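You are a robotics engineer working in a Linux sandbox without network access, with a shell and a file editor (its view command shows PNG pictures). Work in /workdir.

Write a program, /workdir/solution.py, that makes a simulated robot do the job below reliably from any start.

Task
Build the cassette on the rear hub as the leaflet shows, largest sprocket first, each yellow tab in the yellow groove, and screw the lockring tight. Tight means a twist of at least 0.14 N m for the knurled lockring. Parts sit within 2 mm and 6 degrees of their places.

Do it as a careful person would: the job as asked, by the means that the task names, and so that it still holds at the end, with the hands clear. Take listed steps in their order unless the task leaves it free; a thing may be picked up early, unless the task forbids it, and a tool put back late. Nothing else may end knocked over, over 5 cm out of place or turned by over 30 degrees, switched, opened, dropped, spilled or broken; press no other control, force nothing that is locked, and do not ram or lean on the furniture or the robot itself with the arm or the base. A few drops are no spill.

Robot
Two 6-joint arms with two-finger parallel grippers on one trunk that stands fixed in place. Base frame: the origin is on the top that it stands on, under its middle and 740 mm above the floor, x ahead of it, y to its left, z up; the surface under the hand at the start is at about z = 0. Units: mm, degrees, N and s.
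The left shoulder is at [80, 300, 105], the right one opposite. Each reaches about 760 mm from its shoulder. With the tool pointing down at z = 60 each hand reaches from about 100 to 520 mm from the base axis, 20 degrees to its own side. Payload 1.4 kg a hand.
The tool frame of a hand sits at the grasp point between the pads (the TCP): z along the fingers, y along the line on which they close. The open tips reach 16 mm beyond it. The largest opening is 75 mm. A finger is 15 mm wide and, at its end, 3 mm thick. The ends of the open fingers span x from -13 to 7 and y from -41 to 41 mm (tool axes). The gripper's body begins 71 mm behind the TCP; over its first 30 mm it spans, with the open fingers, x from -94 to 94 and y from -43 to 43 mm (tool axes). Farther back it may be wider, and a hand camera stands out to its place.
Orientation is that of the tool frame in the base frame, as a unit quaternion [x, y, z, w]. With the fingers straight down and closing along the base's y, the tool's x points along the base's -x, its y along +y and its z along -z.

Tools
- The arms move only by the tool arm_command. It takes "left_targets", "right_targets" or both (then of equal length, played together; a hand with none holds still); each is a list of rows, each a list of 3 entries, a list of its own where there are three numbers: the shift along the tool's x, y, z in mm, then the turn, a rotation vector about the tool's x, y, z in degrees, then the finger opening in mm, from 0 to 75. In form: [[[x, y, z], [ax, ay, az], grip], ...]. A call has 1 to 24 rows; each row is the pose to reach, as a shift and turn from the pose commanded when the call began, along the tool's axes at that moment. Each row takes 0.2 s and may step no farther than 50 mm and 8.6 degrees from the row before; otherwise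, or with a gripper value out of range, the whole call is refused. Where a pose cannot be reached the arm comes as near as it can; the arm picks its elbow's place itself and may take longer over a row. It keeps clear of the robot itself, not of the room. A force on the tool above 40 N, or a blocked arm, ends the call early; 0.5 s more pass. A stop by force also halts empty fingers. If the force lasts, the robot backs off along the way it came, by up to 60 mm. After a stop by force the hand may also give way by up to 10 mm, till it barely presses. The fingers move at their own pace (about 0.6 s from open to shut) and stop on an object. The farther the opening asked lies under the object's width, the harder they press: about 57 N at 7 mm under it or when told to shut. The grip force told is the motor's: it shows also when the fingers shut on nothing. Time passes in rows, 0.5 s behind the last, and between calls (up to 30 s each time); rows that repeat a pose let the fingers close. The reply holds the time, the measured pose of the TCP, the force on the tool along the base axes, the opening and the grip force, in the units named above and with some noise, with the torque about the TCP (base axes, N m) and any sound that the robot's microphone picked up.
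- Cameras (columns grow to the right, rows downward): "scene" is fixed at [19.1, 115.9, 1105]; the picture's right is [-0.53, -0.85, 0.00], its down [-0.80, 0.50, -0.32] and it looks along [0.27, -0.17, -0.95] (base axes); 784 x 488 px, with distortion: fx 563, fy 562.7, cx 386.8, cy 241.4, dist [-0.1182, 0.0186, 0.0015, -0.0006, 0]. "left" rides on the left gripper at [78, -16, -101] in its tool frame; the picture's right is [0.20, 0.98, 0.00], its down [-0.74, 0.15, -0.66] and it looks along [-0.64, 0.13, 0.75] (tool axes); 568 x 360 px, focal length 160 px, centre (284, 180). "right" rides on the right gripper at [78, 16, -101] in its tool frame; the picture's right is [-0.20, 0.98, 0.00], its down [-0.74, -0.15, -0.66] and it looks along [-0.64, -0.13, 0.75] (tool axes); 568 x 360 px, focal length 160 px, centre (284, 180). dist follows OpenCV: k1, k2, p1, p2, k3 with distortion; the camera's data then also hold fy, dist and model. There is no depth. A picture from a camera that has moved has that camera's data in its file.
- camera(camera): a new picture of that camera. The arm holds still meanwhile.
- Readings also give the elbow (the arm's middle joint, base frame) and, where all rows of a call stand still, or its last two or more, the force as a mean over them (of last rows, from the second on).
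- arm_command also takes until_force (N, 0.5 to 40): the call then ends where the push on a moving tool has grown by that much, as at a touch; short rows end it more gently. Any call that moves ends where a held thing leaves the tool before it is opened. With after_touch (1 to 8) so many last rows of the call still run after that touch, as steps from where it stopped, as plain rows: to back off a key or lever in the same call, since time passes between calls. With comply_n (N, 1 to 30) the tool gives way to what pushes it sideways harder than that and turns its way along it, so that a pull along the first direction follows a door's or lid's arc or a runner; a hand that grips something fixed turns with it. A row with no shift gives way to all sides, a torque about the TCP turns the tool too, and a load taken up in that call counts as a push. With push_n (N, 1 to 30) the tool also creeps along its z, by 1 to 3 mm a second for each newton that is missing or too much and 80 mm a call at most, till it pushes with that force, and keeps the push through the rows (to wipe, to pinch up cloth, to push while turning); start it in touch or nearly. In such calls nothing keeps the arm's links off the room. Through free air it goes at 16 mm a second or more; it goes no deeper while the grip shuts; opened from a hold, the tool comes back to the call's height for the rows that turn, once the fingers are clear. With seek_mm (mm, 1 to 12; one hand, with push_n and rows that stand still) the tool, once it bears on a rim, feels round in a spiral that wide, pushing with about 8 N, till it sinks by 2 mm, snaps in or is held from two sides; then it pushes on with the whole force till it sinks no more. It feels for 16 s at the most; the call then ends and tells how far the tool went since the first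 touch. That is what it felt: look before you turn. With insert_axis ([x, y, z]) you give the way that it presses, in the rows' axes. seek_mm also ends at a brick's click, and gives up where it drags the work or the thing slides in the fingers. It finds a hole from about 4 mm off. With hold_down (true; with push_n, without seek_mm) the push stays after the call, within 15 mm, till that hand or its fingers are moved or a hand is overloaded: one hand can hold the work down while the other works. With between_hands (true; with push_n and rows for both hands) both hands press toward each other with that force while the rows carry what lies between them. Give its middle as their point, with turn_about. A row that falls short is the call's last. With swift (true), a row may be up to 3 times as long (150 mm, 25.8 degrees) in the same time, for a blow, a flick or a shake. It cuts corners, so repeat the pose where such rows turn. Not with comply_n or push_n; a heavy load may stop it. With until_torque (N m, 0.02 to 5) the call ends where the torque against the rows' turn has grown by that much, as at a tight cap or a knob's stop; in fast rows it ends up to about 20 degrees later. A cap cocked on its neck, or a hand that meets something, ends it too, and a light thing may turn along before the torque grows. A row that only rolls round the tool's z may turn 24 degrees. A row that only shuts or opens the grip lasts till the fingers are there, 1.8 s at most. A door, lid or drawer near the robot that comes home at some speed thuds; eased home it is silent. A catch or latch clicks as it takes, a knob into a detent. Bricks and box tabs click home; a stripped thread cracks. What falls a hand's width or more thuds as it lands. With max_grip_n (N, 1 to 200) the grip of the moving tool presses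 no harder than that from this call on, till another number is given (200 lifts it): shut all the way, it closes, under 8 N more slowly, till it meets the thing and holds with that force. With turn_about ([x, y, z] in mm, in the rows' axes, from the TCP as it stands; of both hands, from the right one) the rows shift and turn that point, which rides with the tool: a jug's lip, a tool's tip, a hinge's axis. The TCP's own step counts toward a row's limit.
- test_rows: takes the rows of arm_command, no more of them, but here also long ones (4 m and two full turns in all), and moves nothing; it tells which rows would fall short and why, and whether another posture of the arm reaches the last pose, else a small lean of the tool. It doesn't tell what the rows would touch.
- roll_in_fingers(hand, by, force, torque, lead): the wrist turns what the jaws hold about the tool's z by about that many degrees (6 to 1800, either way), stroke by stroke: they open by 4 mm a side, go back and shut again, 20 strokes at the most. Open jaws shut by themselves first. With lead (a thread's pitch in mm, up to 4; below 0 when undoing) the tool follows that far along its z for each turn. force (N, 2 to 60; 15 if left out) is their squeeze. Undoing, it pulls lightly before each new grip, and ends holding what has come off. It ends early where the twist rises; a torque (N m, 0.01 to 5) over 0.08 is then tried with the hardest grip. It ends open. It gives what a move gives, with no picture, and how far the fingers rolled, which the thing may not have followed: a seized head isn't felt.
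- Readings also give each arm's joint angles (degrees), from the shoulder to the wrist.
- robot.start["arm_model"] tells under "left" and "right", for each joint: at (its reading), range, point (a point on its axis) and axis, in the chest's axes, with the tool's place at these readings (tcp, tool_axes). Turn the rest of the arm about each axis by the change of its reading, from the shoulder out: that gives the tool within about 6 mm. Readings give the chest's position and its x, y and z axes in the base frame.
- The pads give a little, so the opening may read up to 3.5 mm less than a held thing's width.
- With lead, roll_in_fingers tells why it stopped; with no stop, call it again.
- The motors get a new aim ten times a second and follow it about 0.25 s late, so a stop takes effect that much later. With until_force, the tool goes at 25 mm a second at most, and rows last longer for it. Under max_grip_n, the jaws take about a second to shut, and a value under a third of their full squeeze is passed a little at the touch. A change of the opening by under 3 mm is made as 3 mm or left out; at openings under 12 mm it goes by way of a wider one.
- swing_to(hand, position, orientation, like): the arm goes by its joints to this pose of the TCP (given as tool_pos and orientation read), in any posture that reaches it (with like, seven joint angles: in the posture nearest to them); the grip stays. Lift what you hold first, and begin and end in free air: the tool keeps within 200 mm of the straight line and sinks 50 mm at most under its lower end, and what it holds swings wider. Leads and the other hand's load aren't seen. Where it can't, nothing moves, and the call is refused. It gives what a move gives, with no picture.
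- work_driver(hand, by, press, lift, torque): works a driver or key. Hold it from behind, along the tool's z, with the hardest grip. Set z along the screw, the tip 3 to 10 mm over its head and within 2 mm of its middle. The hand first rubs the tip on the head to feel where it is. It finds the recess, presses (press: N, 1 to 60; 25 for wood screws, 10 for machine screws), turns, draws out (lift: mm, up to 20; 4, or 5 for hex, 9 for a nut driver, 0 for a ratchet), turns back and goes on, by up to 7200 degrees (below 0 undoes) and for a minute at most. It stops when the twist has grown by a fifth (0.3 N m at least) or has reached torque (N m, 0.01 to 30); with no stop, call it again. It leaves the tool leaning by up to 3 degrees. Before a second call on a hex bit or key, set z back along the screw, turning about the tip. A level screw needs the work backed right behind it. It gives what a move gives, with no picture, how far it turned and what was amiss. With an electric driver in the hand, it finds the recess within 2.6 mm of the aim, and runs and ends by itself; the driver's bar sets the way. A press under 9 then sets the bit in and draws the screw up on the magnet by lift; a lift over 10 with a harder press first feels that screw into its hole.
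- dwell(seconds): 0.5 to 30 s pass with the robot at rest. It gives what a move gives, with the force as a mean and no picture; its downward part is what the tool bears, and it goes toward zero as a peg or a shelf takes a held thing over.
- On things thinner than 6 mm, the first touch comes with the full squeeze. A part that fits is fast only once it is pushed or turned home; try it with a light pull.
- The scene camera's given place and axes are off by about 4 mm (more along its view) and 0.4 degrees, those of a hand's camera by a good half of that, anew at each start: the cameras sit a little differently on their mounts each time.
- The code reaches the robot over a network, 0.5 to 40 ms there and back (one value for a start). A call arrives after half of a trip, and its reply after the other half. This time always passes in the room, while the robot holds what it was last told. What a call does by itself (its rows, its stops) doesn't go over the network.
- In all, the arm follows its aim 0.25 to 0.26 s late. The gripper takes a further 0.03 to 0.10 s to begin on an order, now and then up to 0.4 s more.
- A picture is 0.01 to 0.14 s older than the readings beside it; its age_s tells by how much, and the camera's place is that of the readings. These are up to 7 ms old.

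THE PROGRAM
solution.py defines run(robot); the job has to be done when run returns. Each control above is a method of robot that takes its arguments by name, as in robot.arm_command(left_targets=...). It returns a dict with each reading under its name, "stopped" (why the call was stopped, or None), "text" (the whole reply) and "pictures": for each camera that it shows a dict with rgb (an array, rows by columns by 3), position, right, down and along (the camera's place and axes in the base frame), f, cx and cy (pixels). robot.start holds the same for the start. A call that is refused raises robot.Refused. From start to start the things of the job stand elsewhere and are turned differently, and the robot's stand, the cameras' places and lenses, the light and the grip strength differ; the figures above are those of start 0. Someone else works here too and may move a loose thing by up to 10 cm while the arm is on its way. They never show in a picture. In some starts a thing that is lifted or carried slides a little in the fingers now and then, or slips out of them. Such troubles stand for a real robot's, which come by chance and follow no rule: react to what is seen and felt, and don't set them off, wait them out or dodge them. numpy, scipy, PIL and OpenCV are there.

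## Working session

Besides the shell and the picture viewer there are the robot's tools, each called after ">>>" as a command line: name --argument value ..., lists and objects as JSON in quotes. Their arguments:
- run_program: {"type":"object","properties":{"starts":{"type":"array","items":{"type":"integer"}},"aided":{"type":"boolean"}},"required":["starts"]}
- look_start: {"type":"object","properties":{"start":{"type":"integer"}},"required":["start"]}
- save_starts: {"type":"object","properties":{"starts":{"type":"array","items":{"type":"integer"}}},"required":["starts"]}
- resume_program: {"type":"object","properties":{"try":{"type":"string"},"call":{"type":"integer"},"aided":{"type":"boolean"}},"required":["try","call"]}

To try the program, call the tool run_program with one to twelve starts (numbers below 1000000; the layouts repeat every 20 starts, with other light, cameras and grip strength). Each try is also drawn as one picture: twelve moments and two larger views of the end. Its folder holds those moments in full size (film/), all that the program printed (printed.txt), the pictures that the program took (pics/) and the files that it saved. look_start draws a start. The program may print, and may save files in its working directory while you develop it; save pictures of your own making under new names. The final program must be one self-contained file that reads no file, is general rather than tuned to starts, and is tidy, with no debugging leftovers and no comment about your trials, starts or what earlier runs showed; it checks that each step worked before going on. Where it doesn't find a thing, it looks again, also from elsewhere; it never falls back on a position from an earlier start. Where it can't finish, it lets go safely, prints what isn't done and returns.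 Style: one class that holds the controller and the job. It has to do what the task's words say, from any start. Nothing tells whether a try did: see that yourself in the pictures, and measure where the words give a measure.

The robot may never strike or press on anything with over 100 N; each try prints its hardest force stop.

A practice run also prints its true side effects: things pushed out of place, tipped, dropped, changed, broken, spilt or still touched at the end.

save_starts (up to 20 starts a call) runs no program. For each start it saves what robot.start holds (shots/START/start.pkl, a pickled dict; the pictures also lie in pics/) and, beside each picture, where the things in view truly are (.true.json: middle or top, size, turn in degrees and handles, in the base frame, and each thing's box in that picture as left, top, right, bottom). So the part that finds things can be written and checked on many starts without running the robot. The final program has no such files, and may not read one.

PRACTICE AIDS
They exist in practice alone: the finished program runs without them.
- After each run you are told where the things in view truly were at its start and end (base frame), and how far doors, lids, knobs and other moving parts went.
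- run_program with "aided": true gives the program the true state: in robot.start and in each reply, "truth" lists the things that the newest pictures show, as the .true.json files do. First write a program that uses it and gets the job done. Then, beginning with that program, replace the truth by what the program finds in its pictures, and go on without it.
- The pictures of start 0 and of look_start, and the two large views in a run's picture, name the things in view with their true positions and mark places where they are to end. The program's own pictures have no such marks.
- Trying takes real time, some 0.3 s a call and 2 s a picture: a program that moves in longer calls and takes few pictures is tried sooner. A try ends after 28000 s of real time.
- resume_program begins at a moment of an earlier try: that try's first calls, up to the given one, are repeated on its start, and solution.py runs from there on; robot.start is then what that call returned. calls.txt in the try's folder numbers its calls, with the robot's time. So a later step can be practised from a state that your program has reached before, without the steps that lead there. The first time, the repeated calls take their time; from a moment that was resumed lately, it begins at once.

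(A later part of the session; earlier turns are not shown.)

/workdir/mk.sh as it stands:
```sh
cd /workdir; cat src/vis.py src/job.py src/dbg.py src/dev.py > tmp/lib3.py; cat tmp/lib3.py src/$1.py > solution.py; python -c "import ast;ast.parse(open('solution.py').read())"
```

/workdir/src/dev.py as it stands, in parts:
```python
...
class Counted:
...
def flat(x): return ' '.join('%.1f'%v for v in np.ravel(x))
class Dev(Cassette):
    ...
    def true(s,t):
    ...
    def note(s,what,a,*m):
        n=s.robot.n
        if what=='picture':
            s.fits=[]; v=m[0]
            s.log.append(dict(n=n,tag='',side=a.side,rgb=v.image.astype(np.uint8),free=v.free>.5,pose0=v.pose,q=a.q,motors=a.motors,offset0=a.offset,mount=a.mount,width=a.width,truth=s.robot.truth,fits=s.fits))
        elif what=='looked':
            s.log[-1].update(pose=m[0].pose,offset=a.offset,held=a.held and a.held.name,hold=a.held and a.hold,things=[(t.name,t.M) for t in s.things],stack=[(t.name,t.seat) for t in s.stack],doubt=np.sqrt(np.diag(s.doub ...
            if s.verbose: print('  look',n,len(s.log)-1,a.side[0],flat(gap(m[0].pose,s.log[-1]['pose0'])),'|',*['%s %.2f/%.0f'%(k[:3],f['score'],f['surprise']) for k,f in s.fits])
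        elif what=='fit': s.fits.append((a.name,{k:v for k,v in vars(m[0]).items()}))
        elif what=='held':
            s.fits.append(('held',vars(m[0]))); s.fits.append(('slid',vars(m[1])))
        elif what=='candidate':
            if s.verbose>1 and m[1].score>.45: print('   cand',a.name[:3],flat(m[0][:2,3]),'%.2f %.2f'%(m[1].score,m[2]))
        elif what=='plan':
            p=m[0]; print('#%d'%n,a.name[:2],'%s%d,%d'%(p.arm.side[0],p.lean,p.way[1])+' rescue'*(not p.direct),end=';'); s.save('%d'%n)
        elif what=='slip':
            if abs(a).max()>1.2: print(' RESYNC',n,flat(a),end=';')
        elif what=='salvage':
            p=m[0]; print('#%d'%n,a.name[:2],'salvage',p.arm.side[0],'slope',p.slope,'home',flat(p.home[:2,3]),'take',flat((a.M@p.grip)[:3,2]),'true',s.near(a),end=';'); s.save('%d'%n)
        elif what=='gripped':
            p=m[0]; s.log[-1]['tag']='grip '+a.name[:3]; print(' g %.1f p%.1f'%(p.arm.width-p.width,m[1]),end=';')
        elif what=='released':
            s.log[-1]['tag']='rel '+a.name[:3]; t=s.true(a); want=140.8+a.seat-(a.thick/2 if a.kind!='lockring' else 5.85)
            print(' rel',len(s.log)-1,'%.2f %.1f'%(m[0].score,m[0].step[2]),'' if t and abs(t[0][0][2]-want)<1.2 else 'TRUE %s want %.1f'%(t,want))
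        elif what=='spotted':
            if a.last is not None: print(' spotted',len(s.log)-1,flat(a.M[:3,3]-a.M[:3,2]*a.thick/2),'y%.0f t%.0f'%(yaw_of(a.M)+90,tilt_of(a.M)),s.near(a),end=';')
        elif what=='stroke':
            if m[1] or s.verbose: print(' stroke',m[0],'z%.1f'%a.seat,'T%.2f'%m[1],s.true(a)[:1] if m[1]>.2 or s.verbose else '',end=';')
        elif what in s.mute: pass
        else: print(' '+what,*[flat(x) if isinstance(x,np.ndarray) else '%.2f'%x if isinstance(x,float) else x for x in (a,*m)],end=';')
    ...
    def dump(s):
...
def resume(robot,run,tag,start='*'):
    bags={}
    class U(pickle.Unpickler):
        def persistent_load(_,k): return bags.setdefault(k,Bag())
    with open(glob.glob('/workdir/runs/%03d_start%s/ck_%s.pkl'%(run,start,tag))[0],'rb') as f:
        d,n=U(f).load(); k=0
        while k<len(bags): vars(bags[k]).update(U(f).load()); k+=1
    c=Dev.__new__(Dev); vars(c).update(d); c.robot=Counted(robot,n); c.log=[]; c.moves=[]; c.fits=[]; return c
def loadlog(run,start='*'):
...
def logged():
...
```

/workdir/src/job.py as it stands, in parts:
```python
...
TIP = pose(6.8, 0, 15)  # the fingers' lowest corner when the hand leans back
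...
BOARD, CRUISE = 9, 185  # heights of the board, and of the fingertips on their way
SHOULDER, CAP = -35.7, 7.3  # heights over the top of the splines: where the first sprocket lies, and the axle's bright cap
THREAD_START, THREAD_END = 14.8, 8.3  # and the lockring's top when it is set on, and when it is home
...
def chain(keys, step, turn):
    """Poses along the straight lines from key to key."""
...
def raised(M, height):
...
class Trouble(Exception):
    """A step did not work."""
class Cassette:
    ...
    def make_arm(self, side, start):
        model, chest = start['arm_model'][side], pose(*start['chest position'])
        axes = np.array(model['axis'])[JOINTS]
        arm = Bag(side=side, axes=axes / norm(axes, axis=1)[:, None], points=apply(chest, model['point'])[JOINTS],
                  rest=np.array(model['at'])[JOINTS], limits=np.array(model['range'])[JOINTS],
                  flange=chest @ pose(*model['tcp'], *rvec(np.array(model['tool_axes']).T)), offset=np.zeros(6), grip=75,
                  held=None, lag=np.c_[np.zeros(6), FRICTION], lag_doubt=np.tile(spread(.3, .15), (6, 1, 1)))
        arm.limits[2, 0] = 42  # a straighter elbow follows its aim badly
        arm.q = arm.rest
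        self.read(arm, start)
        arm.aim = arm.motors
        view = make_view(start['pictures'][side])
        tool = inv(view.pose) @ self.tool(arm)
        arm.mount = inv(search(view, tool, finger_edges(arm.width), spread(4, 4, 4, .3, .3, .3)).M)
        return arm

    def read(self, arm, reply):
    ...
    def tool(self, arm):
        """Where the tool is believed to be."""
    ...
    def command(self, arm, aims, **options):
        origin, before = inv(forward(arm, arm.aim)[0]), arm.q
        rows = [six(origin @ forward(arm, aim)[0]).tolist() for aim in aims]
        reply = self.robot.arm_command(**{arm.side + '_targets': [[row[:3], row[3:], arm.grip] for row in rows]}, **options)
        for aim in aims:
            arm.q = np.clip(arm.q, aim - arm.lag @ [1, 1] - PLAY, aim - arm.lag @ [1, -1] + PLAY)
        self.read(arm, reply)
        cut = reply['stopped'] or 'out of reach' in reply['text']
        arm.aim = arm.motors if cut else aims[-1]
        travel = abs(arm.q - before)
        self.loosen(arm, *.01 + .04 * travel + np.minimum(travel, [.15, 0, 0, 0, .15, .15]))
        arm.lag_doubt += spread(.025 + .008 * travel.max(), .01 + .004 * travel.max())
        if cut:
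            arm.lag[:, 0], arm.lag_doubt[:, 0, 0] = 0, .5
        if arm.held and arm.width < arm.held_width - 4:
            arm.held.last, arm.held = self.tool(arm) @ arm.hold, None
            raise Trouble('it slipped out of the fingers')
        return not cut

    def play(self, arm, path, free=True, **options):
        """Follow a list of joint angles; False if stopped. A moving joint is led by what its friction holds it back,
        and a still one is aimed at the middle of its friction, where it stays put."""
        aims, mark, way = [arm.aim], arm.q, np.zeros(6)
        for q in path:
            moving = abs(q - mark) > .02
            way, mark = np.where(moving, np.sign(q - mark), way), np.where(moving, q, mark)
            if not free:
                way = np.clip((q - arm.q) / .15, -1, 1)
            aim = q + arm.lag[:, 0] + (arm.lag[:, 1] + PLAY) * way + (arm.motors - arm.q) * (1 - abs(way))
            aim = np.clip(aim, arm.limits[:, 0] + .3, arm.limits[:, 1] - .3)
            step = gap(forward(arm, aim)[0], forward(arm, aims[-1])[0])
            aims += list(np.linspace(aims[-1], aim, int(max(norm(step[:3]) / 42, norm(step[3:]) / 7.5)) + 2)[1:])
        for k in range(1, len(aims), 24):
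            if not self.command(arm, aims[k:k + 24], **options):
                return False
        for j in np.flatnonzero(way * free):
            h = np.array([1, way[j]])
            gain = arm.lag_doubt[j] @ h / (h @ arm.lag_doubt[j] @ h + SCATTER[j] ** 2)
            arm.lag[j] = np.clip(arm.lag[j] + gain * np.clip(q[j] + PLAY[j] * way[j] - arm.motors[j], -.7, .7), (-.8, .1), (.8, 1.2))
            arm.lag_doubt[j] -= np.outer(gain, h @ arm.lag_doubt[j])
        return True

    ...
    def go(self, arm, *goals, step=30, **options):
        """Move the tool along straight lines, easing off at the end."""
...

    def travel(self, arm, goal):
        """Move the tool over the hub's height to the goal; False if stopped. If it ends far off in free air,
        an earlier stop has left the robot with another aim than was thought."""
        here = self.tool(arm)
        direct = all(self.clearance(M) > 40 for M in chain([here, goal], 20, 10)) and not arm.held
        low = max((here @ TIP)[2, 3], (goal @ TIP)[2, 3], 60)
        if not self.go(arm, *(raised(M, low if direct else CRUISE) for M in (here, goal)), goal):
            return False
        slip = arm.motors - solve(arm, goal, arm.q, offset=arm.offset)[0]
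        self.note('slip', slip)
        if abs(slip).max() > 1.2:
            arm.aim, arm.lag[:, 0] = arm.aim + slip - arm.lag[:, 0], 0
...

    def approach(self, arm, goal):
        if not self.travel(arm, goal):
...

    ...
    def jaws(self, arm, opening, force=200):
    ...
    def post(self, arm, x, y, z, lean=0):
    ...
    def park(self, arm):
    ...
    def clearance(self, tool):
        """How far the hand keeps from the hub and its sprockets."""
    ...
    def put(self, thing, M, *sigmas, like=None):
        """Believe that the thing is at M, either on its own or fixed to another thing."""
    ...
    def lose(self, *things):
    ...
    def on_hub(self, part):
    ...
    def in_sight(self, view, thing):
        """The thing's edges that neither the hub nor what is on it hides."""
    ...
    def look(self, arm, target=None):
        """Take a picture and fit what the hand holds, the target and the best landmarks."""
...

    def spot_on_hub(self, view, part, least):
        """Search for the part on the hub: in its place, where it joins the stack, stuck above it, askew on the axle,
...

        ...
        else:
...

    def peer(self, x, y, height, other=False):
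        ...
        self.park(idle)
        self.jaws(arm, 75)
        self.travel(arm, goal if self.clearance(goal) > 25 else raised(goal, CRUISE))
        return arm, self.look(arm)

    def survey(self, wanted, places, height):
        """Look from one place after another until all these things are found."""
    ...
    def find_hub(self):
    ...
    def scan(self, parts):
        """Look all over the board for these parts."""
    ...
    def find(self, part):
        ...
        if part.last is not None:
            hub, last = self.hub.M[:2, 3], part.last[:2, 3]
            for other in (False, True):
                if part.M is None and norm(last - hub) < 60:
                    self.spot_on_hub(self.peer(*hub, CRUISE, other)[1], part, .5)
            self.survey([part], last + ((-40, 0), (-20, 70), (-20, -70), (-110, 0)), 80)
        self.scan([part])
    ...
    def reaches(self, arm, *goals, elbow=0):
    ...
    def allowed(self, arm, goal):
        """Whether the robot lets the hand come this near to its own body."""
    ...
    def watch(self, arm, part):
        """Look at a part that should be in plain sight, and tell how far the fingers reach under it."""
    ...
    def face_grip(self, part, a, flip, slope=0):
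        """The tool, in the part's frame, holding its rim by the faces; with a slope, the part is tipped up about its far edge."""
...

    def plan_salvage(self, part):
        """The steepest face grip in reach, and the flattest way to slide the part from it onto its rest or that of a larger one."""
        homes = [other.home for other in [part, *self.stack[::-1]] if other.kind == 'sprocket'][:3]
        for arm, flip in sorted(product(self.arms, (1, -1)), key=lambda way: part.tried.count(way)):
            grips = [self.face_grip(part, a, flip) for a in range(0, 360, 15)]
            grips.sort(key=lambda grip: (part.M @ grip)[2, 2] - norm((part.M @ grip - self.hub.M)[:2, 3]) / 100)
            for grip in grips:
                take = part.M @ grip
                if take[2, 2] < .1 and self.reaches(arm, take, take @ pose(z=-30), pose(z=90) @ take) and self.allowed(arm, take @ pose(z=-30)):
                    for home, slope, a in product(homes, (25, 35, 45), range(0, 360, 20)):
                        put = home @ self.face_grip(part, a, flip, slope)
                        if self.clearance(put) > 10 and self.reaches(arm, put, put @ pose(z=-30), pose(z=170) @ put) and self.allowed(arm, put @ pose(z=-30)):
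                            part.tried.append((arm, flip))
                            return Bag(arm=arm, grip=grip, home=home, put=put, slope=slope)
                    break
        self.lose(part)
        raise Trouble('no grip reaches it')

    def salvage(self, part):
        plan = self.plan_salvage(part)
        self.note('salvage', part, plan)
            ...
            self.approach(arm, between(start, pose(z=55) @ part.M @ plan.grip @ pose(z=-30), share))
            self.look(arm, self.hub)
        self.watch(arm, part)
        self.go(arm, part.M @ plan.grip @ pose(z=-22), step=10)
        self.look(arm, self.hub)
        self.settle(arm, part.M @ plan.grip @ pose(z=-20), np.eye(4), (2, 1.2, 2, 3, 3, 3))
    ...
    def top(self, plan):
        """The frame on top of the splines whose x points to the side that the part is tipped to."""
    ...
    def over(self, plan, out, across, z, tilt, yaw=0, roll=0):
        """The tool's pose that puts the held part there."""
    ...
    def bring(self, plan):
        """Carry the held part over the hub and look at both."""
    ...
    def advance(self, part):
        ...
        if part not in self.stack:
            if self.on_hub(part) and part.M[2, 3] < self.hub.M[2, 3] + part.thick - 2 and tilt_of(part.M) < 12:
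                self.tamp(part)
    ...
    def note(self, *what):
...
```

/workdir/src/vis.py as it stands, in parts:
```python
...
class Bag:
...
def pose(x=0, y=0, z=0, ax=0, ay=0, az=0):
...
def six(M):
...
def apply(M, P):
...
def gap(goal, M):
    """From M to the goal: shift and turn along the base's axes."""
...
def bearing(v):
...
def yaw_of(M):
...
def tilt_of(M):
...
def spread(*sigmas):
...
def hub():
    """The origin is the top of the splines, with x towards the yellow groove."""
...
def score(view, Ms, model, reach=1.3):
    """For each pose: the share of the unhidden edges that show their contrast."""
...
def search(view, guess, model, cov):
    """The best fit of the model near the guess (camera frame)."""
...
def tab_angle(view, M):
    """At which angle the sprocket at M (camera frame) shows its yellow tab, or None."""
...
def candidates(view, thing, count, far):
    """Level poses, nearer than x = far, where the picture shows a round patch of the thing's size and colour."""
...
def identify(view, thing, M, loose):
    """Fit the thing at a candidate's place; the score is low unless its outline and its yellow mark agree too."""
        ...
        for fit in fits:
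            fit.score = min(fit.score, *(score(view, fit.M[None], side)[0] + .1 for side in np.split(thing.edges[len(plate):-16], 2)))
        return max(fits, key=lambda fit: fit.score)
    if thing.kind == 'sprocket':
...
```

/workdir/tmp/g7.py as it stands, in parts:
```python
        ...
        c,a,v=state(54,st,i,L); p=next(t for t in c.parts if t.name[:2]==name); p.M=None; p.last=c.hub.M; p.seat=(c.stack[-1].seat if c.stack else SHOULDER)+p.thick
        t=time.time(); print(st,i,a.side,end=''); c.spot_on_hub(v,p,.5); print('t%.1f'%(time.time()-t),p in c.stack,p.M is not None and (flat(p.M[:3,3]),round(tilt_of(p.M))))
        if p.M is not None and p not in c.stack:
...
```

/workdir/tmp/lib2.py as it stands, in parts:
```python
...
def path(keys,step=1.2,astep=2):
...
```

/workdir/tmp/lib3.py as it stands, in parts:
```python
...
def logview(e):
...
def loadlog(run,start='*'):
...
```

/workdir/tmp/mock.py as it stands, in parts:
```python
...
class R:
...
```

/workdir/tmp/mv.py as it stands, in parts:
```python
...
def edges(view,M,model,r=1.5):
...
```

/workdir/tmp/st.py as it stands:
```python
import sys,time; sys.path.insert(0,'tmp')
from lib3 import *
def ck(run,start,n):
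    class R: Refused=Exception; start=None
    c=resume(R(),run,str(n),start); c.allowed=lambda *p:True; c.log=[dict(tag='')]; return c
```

View /workdir/tmp/a.png

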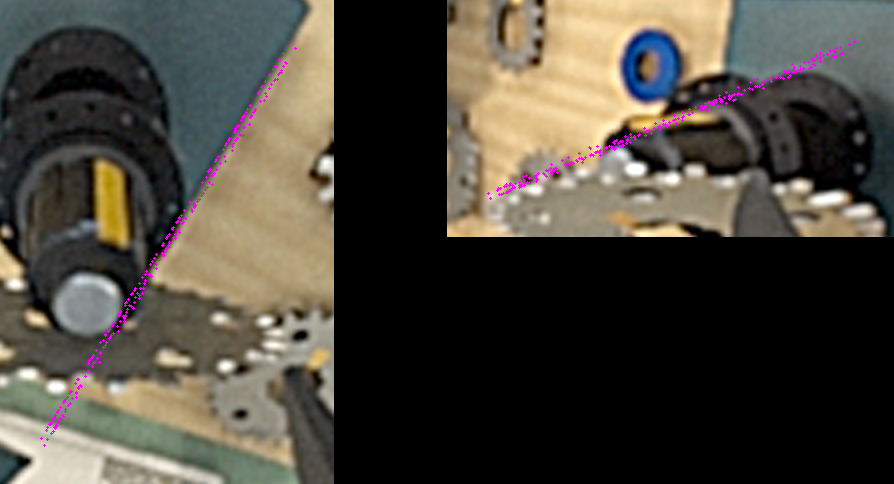

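```bash
cd /workdir && python - <<'E'
s=open('src/job.py').read()
def rep(a,b,n=1):
    global s
    assert s.count(a)==n,(a,s.count(a))
    s=s.replace(a,b)
a=s.index("    def spot_on_hub("); b=s.index("    def survey(")
s=s[:a]+'''    def perches(self, part):
        """Poses in which the part can lie askew on top of the splines."""
        return [self.hub.M @ pose(az=a) @ pose(t / 4, z=max(part.seat, part.thick) - t / 12, ay=t) @ pose(az=-a)
                for t in (4, 14, 24, 34) for a in range(0, 360, 45)]

    def spot_on_hub(self, view, part, least):
        """Search for the part on the splines: in its place, where it joins the stack, or stuck above it.
        A spacer that still shows has no sprocket on it."""
        def fit_at(thing):
            return search(view, inv(view.pose) @ thing.M, self.in_sight(view, thing), spread(.4, .4, 2, 1, 1, 1.5))

        bare = any(top.kind == 'spacer' and fit_at(top).score > .3 for top in self.stack[-1:])
        self.put(part, self.hub.M @ pose(z=part.seat), .2, .2, .2, .1, .1, 1, like=self.hub)
        fit = fit_at(part)
        self.note('released', part, fit, bare)
        if fit.score < .65 and not bare:
            guesses = [self.hub.M @ pose(z=z) for z in np.arange(part.seat + 5, part.thick, 5)] + self.perches(part)
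            other = max((identify(view, part, M, 2.5) for M in guesses), key=lambda fit: fit.score)
            self.note('other', other.score, six(inv(self.hub.M) @ view.pose @ other.M))
            fit = other if other.score > max(fit.score, .5) else fit
        off, seen = gap(view.pose @ fit.M, part.M), fit.score > least and not bare
        if seen and norm(off[:2]) < 1.2 and off[2] < 1.8 and norm(off[3:5]) < 4:
            self.stack.append(part)
        elif seen and self.is_stuck(part, view.pose @ fit.M):
            self.put(part, view.pose @ fit.M, 1, 1, 1, 2, 2, 2, like=self.hub)
        else:
            part.M = None

    def is_stuck(self, part, M):
        x, y, z = apply(inv(self.hub.M), M[:3, 3])
        return np.hypot(x, y) < 3 and z < part.thick - 2 and tilt_of(M) < 12

    def spot_askew(self, views, part):
        """Search for the part on top of the splines, or hanging from their edge. The views have to agree on it."""
        def fit_at(view, M):
            guess = inv(view.pose) @ M
            turn = part.kind == 'sprocket' and tab_angle(view, guess) or 0
            fit = search(view, guess @ pose(az=turn), part.edges, spread(2, 2, 2.5, 4, 4, 4))
            eye = inv(fit.M)[:3, 3]
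            return Bag(M=view.pose @ fit.M, score=fit.score if abs(eye[2]) > .17 * norm(eye) else 0)

        hanging = [self.hub.M @ pose(az=a) @ pose(15, ay=t) @ pose(16, z=1, az=-a) for t in (32, 44, 56, 68) for a in range(0, 360, 20)]
        votes = []
        for view in views:
            for fit in sorted((fit_at(view, M) for M in self.perches(part) + hanging), key=lambda fit: -fit.score)[:5]:
                fits = sorted((fit_at(other, fit.M) for other in views), key=lambda fit: -fit.score)
                votes.append((np.average([fit.score for fit in fits], weights=(1, 2, 1)), fits[0].M))
        merit, M = max(votes, key=lambda vote: vote[0])
        self.note('askew', part, merit, M)
        if merit > .45:
            self.put(part, M, 1.5, 1.5, 1.5, 3, 3, 3, like=self.hub)

    def peer(self, x, y, height, turn=0, other=False):
        """Look at a place with the hand on that side, or with the other one."""
        arm, idle = self.arms[::1 if (y > 0) != other else -1]
        goal = pose(x, y, az=turn) @ pose(-x, -y) @ self.post(arm, x, y, height)
        self.park(idle)
        arm.grip = 75
        self.travel(arm, goal if self.clearance(goal) > 25 else raised(goal, CRUISE))
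        return arm, self.look(arm)

'''+s[b:]
rep("""            hub, last = self.hub.M[:2, 3], part.last[:2, 3]
            for other in (False, True):
                if part.M is None and norm(last - hub) < 60:
                    self.spot_on_hub(self.peer(*hub, CRUISE, other)[1], part, .5)
""","""            hub, last, views = self.hub.M[:2, 3], part.last[:2, 3], []
            for way in (-60, False), (60, False), (0, True):
                if part.M is None and norm(last - hub) < 60:
                    views.append(self.peer(*hub, CRUISE + 15, *way)[1])
                    self.spot_on_hub(views[-1], part, .5)
            if part.M is None and views:
                self.spot_askew(views, part)
""")
rep("if self.on_hub(part) and part.M[2, 3] < self.hub.M[2, 3] + part.thick - 2 and tilt_of(part.M) < 12:","if self.on_hub(part) and self.is_stuck(part, part.M):")
rep("        arm.grip = 75\n        self.travel(arm, goal if","        self.jaws(arm, 75)\n        self.travel(arm, goal if")
a=s.index("    def plan_salvage("); b=s.index("    def salvage(")
s=s[:a]+'''    def plan_salvage(self, part):
        """The steepest face grip in reach, and the nearest way to slide the part from it onto its rest or that of a larger one."""
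        def serves(arm, tool, lift):
            return self.reaches(arm, tool, tool @ pose(z=-30), pose(z=lift) @ tool) and self.allowed(arm, tool @ pose(z=-30))

        homes = [other.home for other in [part, *self.stack[::-1]] if other.kind == 'sprocket'][:2]
        takes = [(arm, flip, self.face_grip(part, a, flip)) for arm, flip, a in product(self.arms, (1, -1), range(0, 360, 15))]
        takes.sort(key=lambda take: (part.M @ take[2])[2, 2] - norm((part.M @ take[2] - self.hub.M)[:2, 3]) / 100 + .3 * part.tried.count(take[:2]))
        for arm, flip, grip in takes:
            if (part.M @ grip)[2, 2] < .1 and serves(arm, part.M @ grip, 90):
                ways = [Bag(arm=arm, grip=grip, home=home, slope=slope, put=home @ self.face_grip(part, a, flip, slope))
                        for home, slope, a in product(homes, (25, 35, 45), range(0, 360, 20))]
                for plan in sorted(ways, key=lambda plan: 4 * plan.slope + norm(gap(plan.put, part.M @ grip)[3:]) + 30 * (plan.home is not part.home)):
                    if self.clearance(plan.put) > 10 and serves(arm, plan.put, 170):
                        part.tried.append((arm, flip))
                        return plan
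        self.lose(part)
        raise Trouble('no grip reaches it')

'''+s[b:]
rep("""            self.look(arm, self.hub)
        self.watch(arm, part)
        self.go(arm, part.M @ plan.grip @ pose(z=-22), step=10)
""","""            self.look(arm, self.hub)
        self.go(arm, part.M @ plan.grip @ pose(z=-22), step=10)
""")
open('src/job.py','w').write(s)

s=open('src/dev.py').read()
rep("print(' rel',len(s.log)-1,","print(' bare'*m[1]+' rel',len(s.log)-1,")
rep("        elif what=='gripped':","""        elif what=='askew':
            print(' askew %.2f'%m[0],flat(six(inv(s.hub.M)@m[1])),'t%.0f'%tilt_of(m[1]),'hub',flat(s.hub.M[:3,3]),s.true(a),end=';')
        elif what=='gripped':""")
open('src/dev.py','w').write(s)
E
cat > src/y14.py <<'E'
import os
CAP_CALLS=330
class Drop(Dev):
    def mount(s,plan):
        if not s.todo: return Dev.mount(s,plan)
        arm=plan.arm; part=plan.part; R=s.R
        s.bring(plan); t=R.choice([0,0,8]); far=R.random()<s.far; a=R.uniform(0,6.28); r=R.uniform(19,25) if far else R.uniform(3,7)
        s.go(arm,s.over(plan,r*np.cos(a),r*np.sin(a),10 if far else 4+t/5,t,R.normal()*3),step=4)
        M=s.tool(arm)@arm.hold; s.jaws(arm,arm.width+9); part.last=M; print('\nDROP far%d'%far,flat(M[:3,3]),end=';')
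        if s.once: s.todo=0
        raise Trouble('dropped')
    def set_on(s,plan): return s.mount(plan) if s.todo else Dev.set_on(s,plan)
    def screw(s,ring): pass
def run(robot):
    k=int(os.getcwd().split('start')[-1]); first,drops,far=MODES[k]
    with logged():
        c=Drop(Counted(robot)); c.R=np.random.default_rng(k); c.far=far; c.once=len(drops)>1
        try:
            c.find_hub(); c.scan(c.parts)
            sp=sorted([p for p in c.parts if p.kind=='spacer'],key=lambda p:p.M[1,3])
            for name in first+drops:
                p=sp[name] if name<7 else c.parts[-1] if name==9 else next(p for p in c.parts if p.name[:2]==str(name))
                c.todo=name in drops
                p.seat=THREAD_START if p.kind=='lockring' else (c.stack[-1].seat if c.stack else SHOULDER)+p.thick
                c.fit(p)
            print('DONE')
        finally: c.dump()
MODES={13:([28,0,26,1,24,2],[],0),0:([],[28],.3),2:([],[26],.5),5:([28,4],[22],.2),4:([24,4],[18],.2),1:([26,5],[20],.3),9:([28,4],[24],.7),
       6:([],[18],0),7:([22],[4,16,5,14],0),18:([],[3,12,9,14],0.2)}
E
sh mk.sh y14; sed -i 's/c.spot_on_hub(v,p,.5)/c.spot_askew([v,v,v],p)/' tmp/g7.py; python tmp/g7.py 2>&1 | cut -c1-280; cat tmp/mock.py | head -50
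```

```text
105 15 right askew 0.64 -17.3 -6.8 -12.4 27.9 -61.9 -3.5 t68 hub 344.2 -85.7 140.8 [([369.0, -73.0, 127.0], -68.0, 68)];t14.9 False ('361.5 -79.3 128.3', 68)
  plan right 25 424.4 231.3 take 0.1 0.6 -0.8 q 22.5 -4.2 101.9 59.6 56.7 -88.6 put 64.9 38.0 100.0 -21.8 106.3 -82.2 t0.0
105 16 left askew 0.58 -18.6 -8.3 -13.7 17.6 -68.3 23.3 t70 hub 343.8 -85.2 140.8 [([369.0, -73.0, 127.0], -66.0, 68)];t14.0 False ('362.5 -77.2 127.0', 70)
  plan left 25 424.4 231.3 take 0.5 -0.5 -0.7 q 57.4 2.9 104.0 24.5 99.4 -18.5 put 38.9 -7.3 158.9 -27.9 130.5 -66.5 t0.1
106 103 right askew 0.75 -2.9 2.6 1.5 -15.9 -18.6 -0.1 t25 hub 350.2 -77.3 141.0 [([354.0, -82.0, 141.0], -93.0, 25)];t12.5 False ('353.1 -79.9 142.5', 25)
  plan left 25 284.3 251.0 take 0.6 -0.6 -0.4 q 48.5 -6.2 135.9 -15.3 93.1 93.5 put -41.4 -4.5 151.6 34.1 25.0 -1.3 t0.0
106 117 right askew 0.63 -2.8 6.0 0.4 -18.3 -11.4 -4.3 t22 hub 349.9 -77.7 141.0 [([354.0, -86.0, 139.0], -96.0, 22)];t11.7 False ('352.7 -83.7 141.4', 22)
  plan left 25 284.3 251.0 take 0.4 -0.8 -0.4 q 37.5 0.9 132.3 -19.4 65.2 81.1 put -41.4 -4.5 151.6 34.1 25.0 -1.3 t0.1
106 118 left askew 0.72 -9.2 2.6 2.6 -3.9 -22.3 6.4 t23 hub 349.9 -77.7 141.0 [([359.0, -82.0, 143.0], -95.0, 28)];t12.4 False ('359.1 -80.2 143.6', 23)
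  plan right 25 291.8 -415.6 take 0.9 0.1 -0.4 q 66.5 -11.9 137.5 2.2 142.3 -53.1 put 20.4 -22.3 168.2 -3.3 147.9 -42.1 t0.1
106 146 right askew 0.77 -5.4 2.8 0.3 -14.5 -17.3 32.8 t22 hub 350.3 -77.4 140.9 [([356.0, -82.0, 140.0], -59.0, 22)];t12.1 False ('355.8 -80.2 141.2', 22)
  plan left 25 284.3 251.0 take 0.8 -0.4 -0.4 q 60.8 -3.9 135.5 -15.3 121.3 105.8 put -41.4 -4.5 151.6 34.1 25.0 -1.3 t0.1
106 153 right askew 0.63 -4.2 -8.3 3.4 21.4 -17.9 20.2 t28 hub 350.3 -77.5 140.9 [([354.0, -71.0, 143.0], -66.0, 28)];t14.3 False ('354.4 -69.2 144.3', 28)
  plan right 25 284.3 251.0 take 0.4 0.8 -0.5 q 9.3 -10.8 131.8 13.2 41.8 56.8 put 60.4 33.3 113.7 -31.6 80.5 85.5 t0.1
import sys,time,os; sys.path.insert(0,'tmp')
from lib3 import *
class R:
    Refused=Exception
    def __init__(s): s.start=pickle.load(open('shots/0/start.pkl','rb')); s.w={'left':75,'right':75}; s.obj=0
    def test_rows(s,**k): return dict(text='')
    def arm_command(s,**k):
        side='left' if 'left_targets' in k else 'right'; a=c.arms[side=='right']; rows=k[side+'_targets']; assert 0<len(rows)<25
        P=np.eye(4)
        for r in rows:
            Q=pose(*r[0],*r[1]); d=six(inv(P)@Q); assert norm(d[:3])<50 and norm(d[3:])<8.6,d; P=Q; assert 0<=r[2]<=75
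        M=forward(a,a.aim)[0]@P; q=solve(a,M,a.aim,-30)[0]; q=np.clip(a.motors,q-FRICTION,q+FRICTION); q[5]=a.motors[5] if len(rows)==3 and a.grip==0 else q[5]; M=forward(a,q)[0]; g=rows[-1][2]
        w=max(g,s.obj-1) if g<s.obj-5 else g
        return {'clock':c.robot.n*1.3,'stopped':None,'text':'',side+'_tool_pos':M[:3,3],side+'_orientation':Rotation.from_matrix(M[:3,:3]).as_quat(),side+'_joint angles':np.insert(q,2,0),side+'_width':w,side+'_wrist_torque':[0,0,np.random.rand()*.4],side+'_ft_force':[0,0,0]}
class Mk(Dev):
    def look(s,arm,target=None): s.robot.n+=1; s.log.append(dict(tag='')); return Bag(found=s.things)
    def pick(s,plan): s.robot.r.obj=plan.width; Dev.pick(s,plan)
    def spot_on_hub(s,v,p,least):
        if p.kind=='spacer' and not hasattr(s,'once'): s.once=1; s.put(p,s.hub.M@pose(z=-9),0,0,0,0,0,0)
        else: s.put(p,s.hub.M@pose(z=p.seat),0,0,0,0,0,0); s.stack.append(p); print()
    def save(s,t): pass
    def hook(s,p,side): Dev.hook(s,p,side); return True
    def spot(s,arm,v,things):
        for t in things: t.M=t.home
B={28:(425,185,-82),26:(428,-448,-104),24:(435,40,-85),22:(438,-310,-73),20:(285,200,-99),18:(295,-465,-78),16:(310,85,-96),14:(320,-358,-106),12:(320,-8,-80)}
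c=Mk(Counted(R())); sx,sy=0,100
c.hub.home=pose(350+sx,-130+sy,140.8,az=180); k=0
for t in c.parts:
    if t.kind=='sprocket': x,y,a=B[int(t.name[:2])]; t.home=pose(x+sx,y+sy,t.rest,az=a-90)
    elif t.kind=='spacer': t.home=pose(226+sx,94-75*k+sy,t.rest); k+=1
    else: t.home=pose(328+sx,-266+sy,t.rest)
c.build(); print('DONE',c.robot.n)
```

```bash
cd /workdir && sed -i "s/c.build(); print/c.robot.truth=[]; c.build(); print/" tmp/mock.py && timeout 500 python tmp/mock.py 2>&1 | tail -8 | cut -c1-250; cat > tmp/g9.py <<'E'
from g7 import *
for st in (100,101,102,103,104,105,106,107,109,111,113,118):
    L=loadlog(54,st)['log']; out=[]
    for i in range(4):
        v=logview(L[i]); v.pose=L[i]['pose0']; h=hub(); h.last=None
        fits=[identify(v,h,M,3) for M in candidates(v,h,3,550)]
        f=max(fits,key=lambda f:f.score,default=None)
        out.append('-' if f is None else '%.2f y%.0f'%(f.score,yaw_of(v.pose@f.M)))
    print(st,out)
E
python tmp/g9.py
```

```text
#324 18 r14,60; RESYNC 325 -0.2 1.5 -0.0 0.0 -0.8 -0.8; g -1.0 p1.3; RESYNC 336 1.2 -5.5 10.2 -0.0 4.8 21.6; level -7.5 -1.7 -3.0 -0.4 7.7; hooked -7.5 -1.7 -3.0 -0.4 7.7 -0.0 p1.3;
#354 sp r14,30; RESYNC 355 -0.2 1.5 -0.0 0.0 0.0 0.0; g -1.0 p2.2; RESYNC 366 0.2 -1.5 1.1 -0.8 0.1 0.1; hooked 1.3 0.0 -8.6 0.0 -0.8 -0.0 p2.2;
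#381 16 l16,-20; RESYNC 382 -0.2 1.5 -1.1 -0.0 -0.0 0.0; RESYNC 384 0.1 -1.3 0.3 0.4 -0.2 0.4; g -1.0 p2.1; level -7.0 -3.4 -3.8 -0.7 7.8; hooked -0.3 -3.3 -9.7 -0.8 -0.7 0.4 p2.1;
#415 sp r14,-20; RESYNC 416 -0.1 1.5 -1.1 -0.0 0.8 0.1; RESYNC 418 0.2 1.3 -0.0 0.0 -0.0 -0.1; g -1.0 p1.9; RESYNC 429 0.2 -1.5 1.1 -0.8 0.0 0.1; hooked 1.4 0.0 -8.6 0.0 -0.8 -0.0 p1.9;
#444 14 r14,30; RESYNC 445 -0.2 1.5 -0.1 0.0 0.0 0.0; g -1.0 p2.1; RESYNC 456 0.2 -1.5 1.1 -0.8 -0.0 -0.0; level -6.3 1.4 -2.4 0.3 7.8; hooked 0.7 1.6 -8.6 0.3 -0.7 -0.2 p2.1;
#475 12 l16,-20; RESYNC 476 -0.2 1.5 -1.1 -0.0 0.8 0.0; g -1.0 p0.3; level -7.6 -3.6 -3.8 -0.8 5.9; hooked -0.3 -3.0 -9.6 -0.8 -0.6 0.4 p0.3;
#506 lo r14,-10; RESYNC 507 -0.0 1.5 -1.1 0.3 0.8 0.0; g -1.0 p-0.5; RESYNC 519 0.2 -1.5 1.1 -0.8 0.1 0.4;
 strokes 84 14; stroke 2268 z9.1 T0.61 [];DONE 684
100 ['0.87 y179', '0.10 y88', '0.10 y89', '0.86 y-90']
101 ['0.10 y91', '0.10 y-1', '0.86 y-179', '0.10 y2']
102 ['0.10 y88', '0.10 y89', '0.82 y179', '0.11 y94']
103 ['0.86 y178', '0.10 y-1', '0.10 y-0', '0.79 y176']
104 ['0.73 y-179', '0.76 y92', '0.85 y180', '0.60 y-179']
105 ['0.83 y179', '0.13 y-2', '0.10 y2', '0.84 y179']
106 ['0.81 y179', '0.10 y1', '0.10 y1', '0.84 y-86']
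107 ['0.81 y179', '0.10 y1', '0.10 y0', '0.81 y-88']
109 ['0.21 y-85', '0.40 y-180', '0.10 y95', '0.20 y6']
111 ['0.10 y87', '0.82 y178', '0.11 y2', '0.85 y-177']
113 ['0.89 y-179', '-', '0.94 y-177', '0.89 y-179']
118 ['0.85 y180', '0.10 y90', '0.88 y-180', '0.84 y178']
```

```bash
cd /workdir && python - <<'E'
s=open('src/job.py').read()
def rep(a,b,n=1):
    global s
    assert s.count(a)==n,(a,s.count(a))
    s=s.replace(a,b)
a=s.index("    def travel("); b=s.index("    def approach(")
s=s[:a]+'''    def travel(self, arm, goal):
        """Move the tool over the hub's height to the goal; False if stopped."""
        here = self.tool(arm)
        direct = all(self.clearance(M) > 40 for M in chain([here, goal], 20, 10)) and not arm.held
        low = max((here @ TIP)[2, 3], (goal @ TIP)[2, 3], 60)
        return self.go(arm, *(raised(M, low if direct else CRUISE) for M in (here, goal)), goal)

'''+s[b:]
rep("""            arm.lag[:, 0], arm.lag_doubt[:, 0, 0] = 0, .5
""","""            arm.lag[:, 0], arm.lag_doubt[:, 0, 0], arm.astray = 0, .5, True
""")
rep("held=None, lag=","held=None, astray=False, lag=")
rep("""        and a still one is aimed at the middle of its friction, where it stays put.\"\"\"
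        aims, mark, way = [arm.aim], arm.q, np.zeros(6)
""","""        and a still one is aimed at the middle of its friction, where it stays put. After a stop the robot's aim is
        known only roughly, till a long move in free air shows it.\"\"\"
        aims, mark, way, far = [arm.aim], arm.q, np.zeros(6), free and abs(path[-1] - arm.q).max() > 10
""")
rep("""        for j in np.flatnonzero(way * free):
""","""        if arm.astray and far:
            self.note('resync', arm.motors + arm.lag[:, 1] * way - arm.aim)
            arm.aim, arm.lag[:, 0], arm.astray = arm.motors + arm.lag[:, 1] * way, 0, False
            return True
        for j in np.flatnonzero(way * free):
""")
rep("""        for arm, flip, grip in takes:
            if (part.M @ grip)[2, 2] < .1 and serves(arm, part.M @ grip, 90):
""","""        for arm, flip, grip in takes:
            if (arm, flip) not in seen and (part.M @ grip)[2, 2] < .1 and serves(arm, part.M @ grip, 90):
                seen.append((arm, flip))
""")
rep("        homes = [other.home for other in [part, *self.stack[::-1]] if other.kind == 'sprocket'][:2]","        homes, seen = [other.home for other in [part, *self.stack[::-1]] if other.kind == 'sprocket'][:2], []")
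open('src/job.py','w').write(s)
s=open('src/vis.py').read()
rep("""            fit.score = min(fit.score, *(score(view, fit.M[None], side)[0] + .1 for side in np.split(thing.edges[len(plate):-16], 2)))
""","""            groove = thing.edges[len(plate):]
            fit.score = min(fit.score, *(score(view, fit.M[None], rows)[0] + .1 for rows in (groove, groove[:12], groove[12:24])))
            fit.score *= abs(bearing(inv(fit.M)[:3, 3])) < 80
""")
open('src/vis.py','w').write(s)
s=open('src/dev.py').read()
a=s.index("        elif what=='slip':"); b=s.index("        elif what=='salvage':"); s=s[:a]+s[b:]
rep("    c=Dev.__new__(Dev); vars(c).update(d);","    c=Dev.__new__(Dev); vars(c).update(d); [vars(a).setdefault('astray',False) for a in c.arms];")
open('src/dev.py','w').write(s)
E
sh mk.sh y14; python tmp/g9.py; timeout 500 python tmp/mock.py 2>&1 | tail -3 | cut -c1-250
```

```text
100 ['0.87 y179', '0.10 y178', '0.10 y179', '0.83 y180']
101 ['0.10 y-179', '0.10 y89', '0.86 y-179', '0.10 y-178']
102 ['0.10 y178', '0.10 y89', '0.82 y179', '0.10 y-86']
103 ['0.86 y178', '0.10 y179', '0.10 y180', '0.79 y176']
104 ['0.73 y-179', '0.74 y179', '0.85 y180', '0.60 y-179']
105 ['0.83 y179', '0.10 y178', '0.10 y-178', '0.84 y179']
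106 ['0.81 y179', '0.10 y-179', '0.10 y-179', '0.84 y-177']
107 ['0.81 y179', '0.10 y-178', '0.10 y-179', '0.81 y-178']
109 ['0.21 y-85', '0.40 y-180', '0.10 y-175', '0.18 y-85']
111 ['0.10 y177', '0.82 y178', '0.10 y-177', '0.85 y-177']
113 ['0.89 y-179', '-', '0.94 y-177', '0.89 y-179']
118 ['0.85 y180', '0.10 y180', '0.88 y-180', '0.84 y178']
#471 12 l16,-20; g -1.0 p0.4; level -7.6 -3.7 -3.9 -0.8 5.9; hooked -0.3 -3.2 -9.7 -0.9 -0.6 0.4 p0.4;
#501 lo r14,-10; g -1.0 p-0.4;
 strokes 84 14; stroke 2268 z9.1 T0.61 [];DONE 685
```

```bash
cd /workdir && sed -i 's/for st in (100,.*/for st in (109,):/; s/range(4)/range(9)/' tmp/g9.py && python tmp/g9.py
```

```text
109 ['0.21 y-85', '0.40 y-180', '0.10 y-175', '0.18 y-85', '0.86 y-180', '0.14 y179', '0.10 y178', '0.85 y179', '0.86 y179']
```

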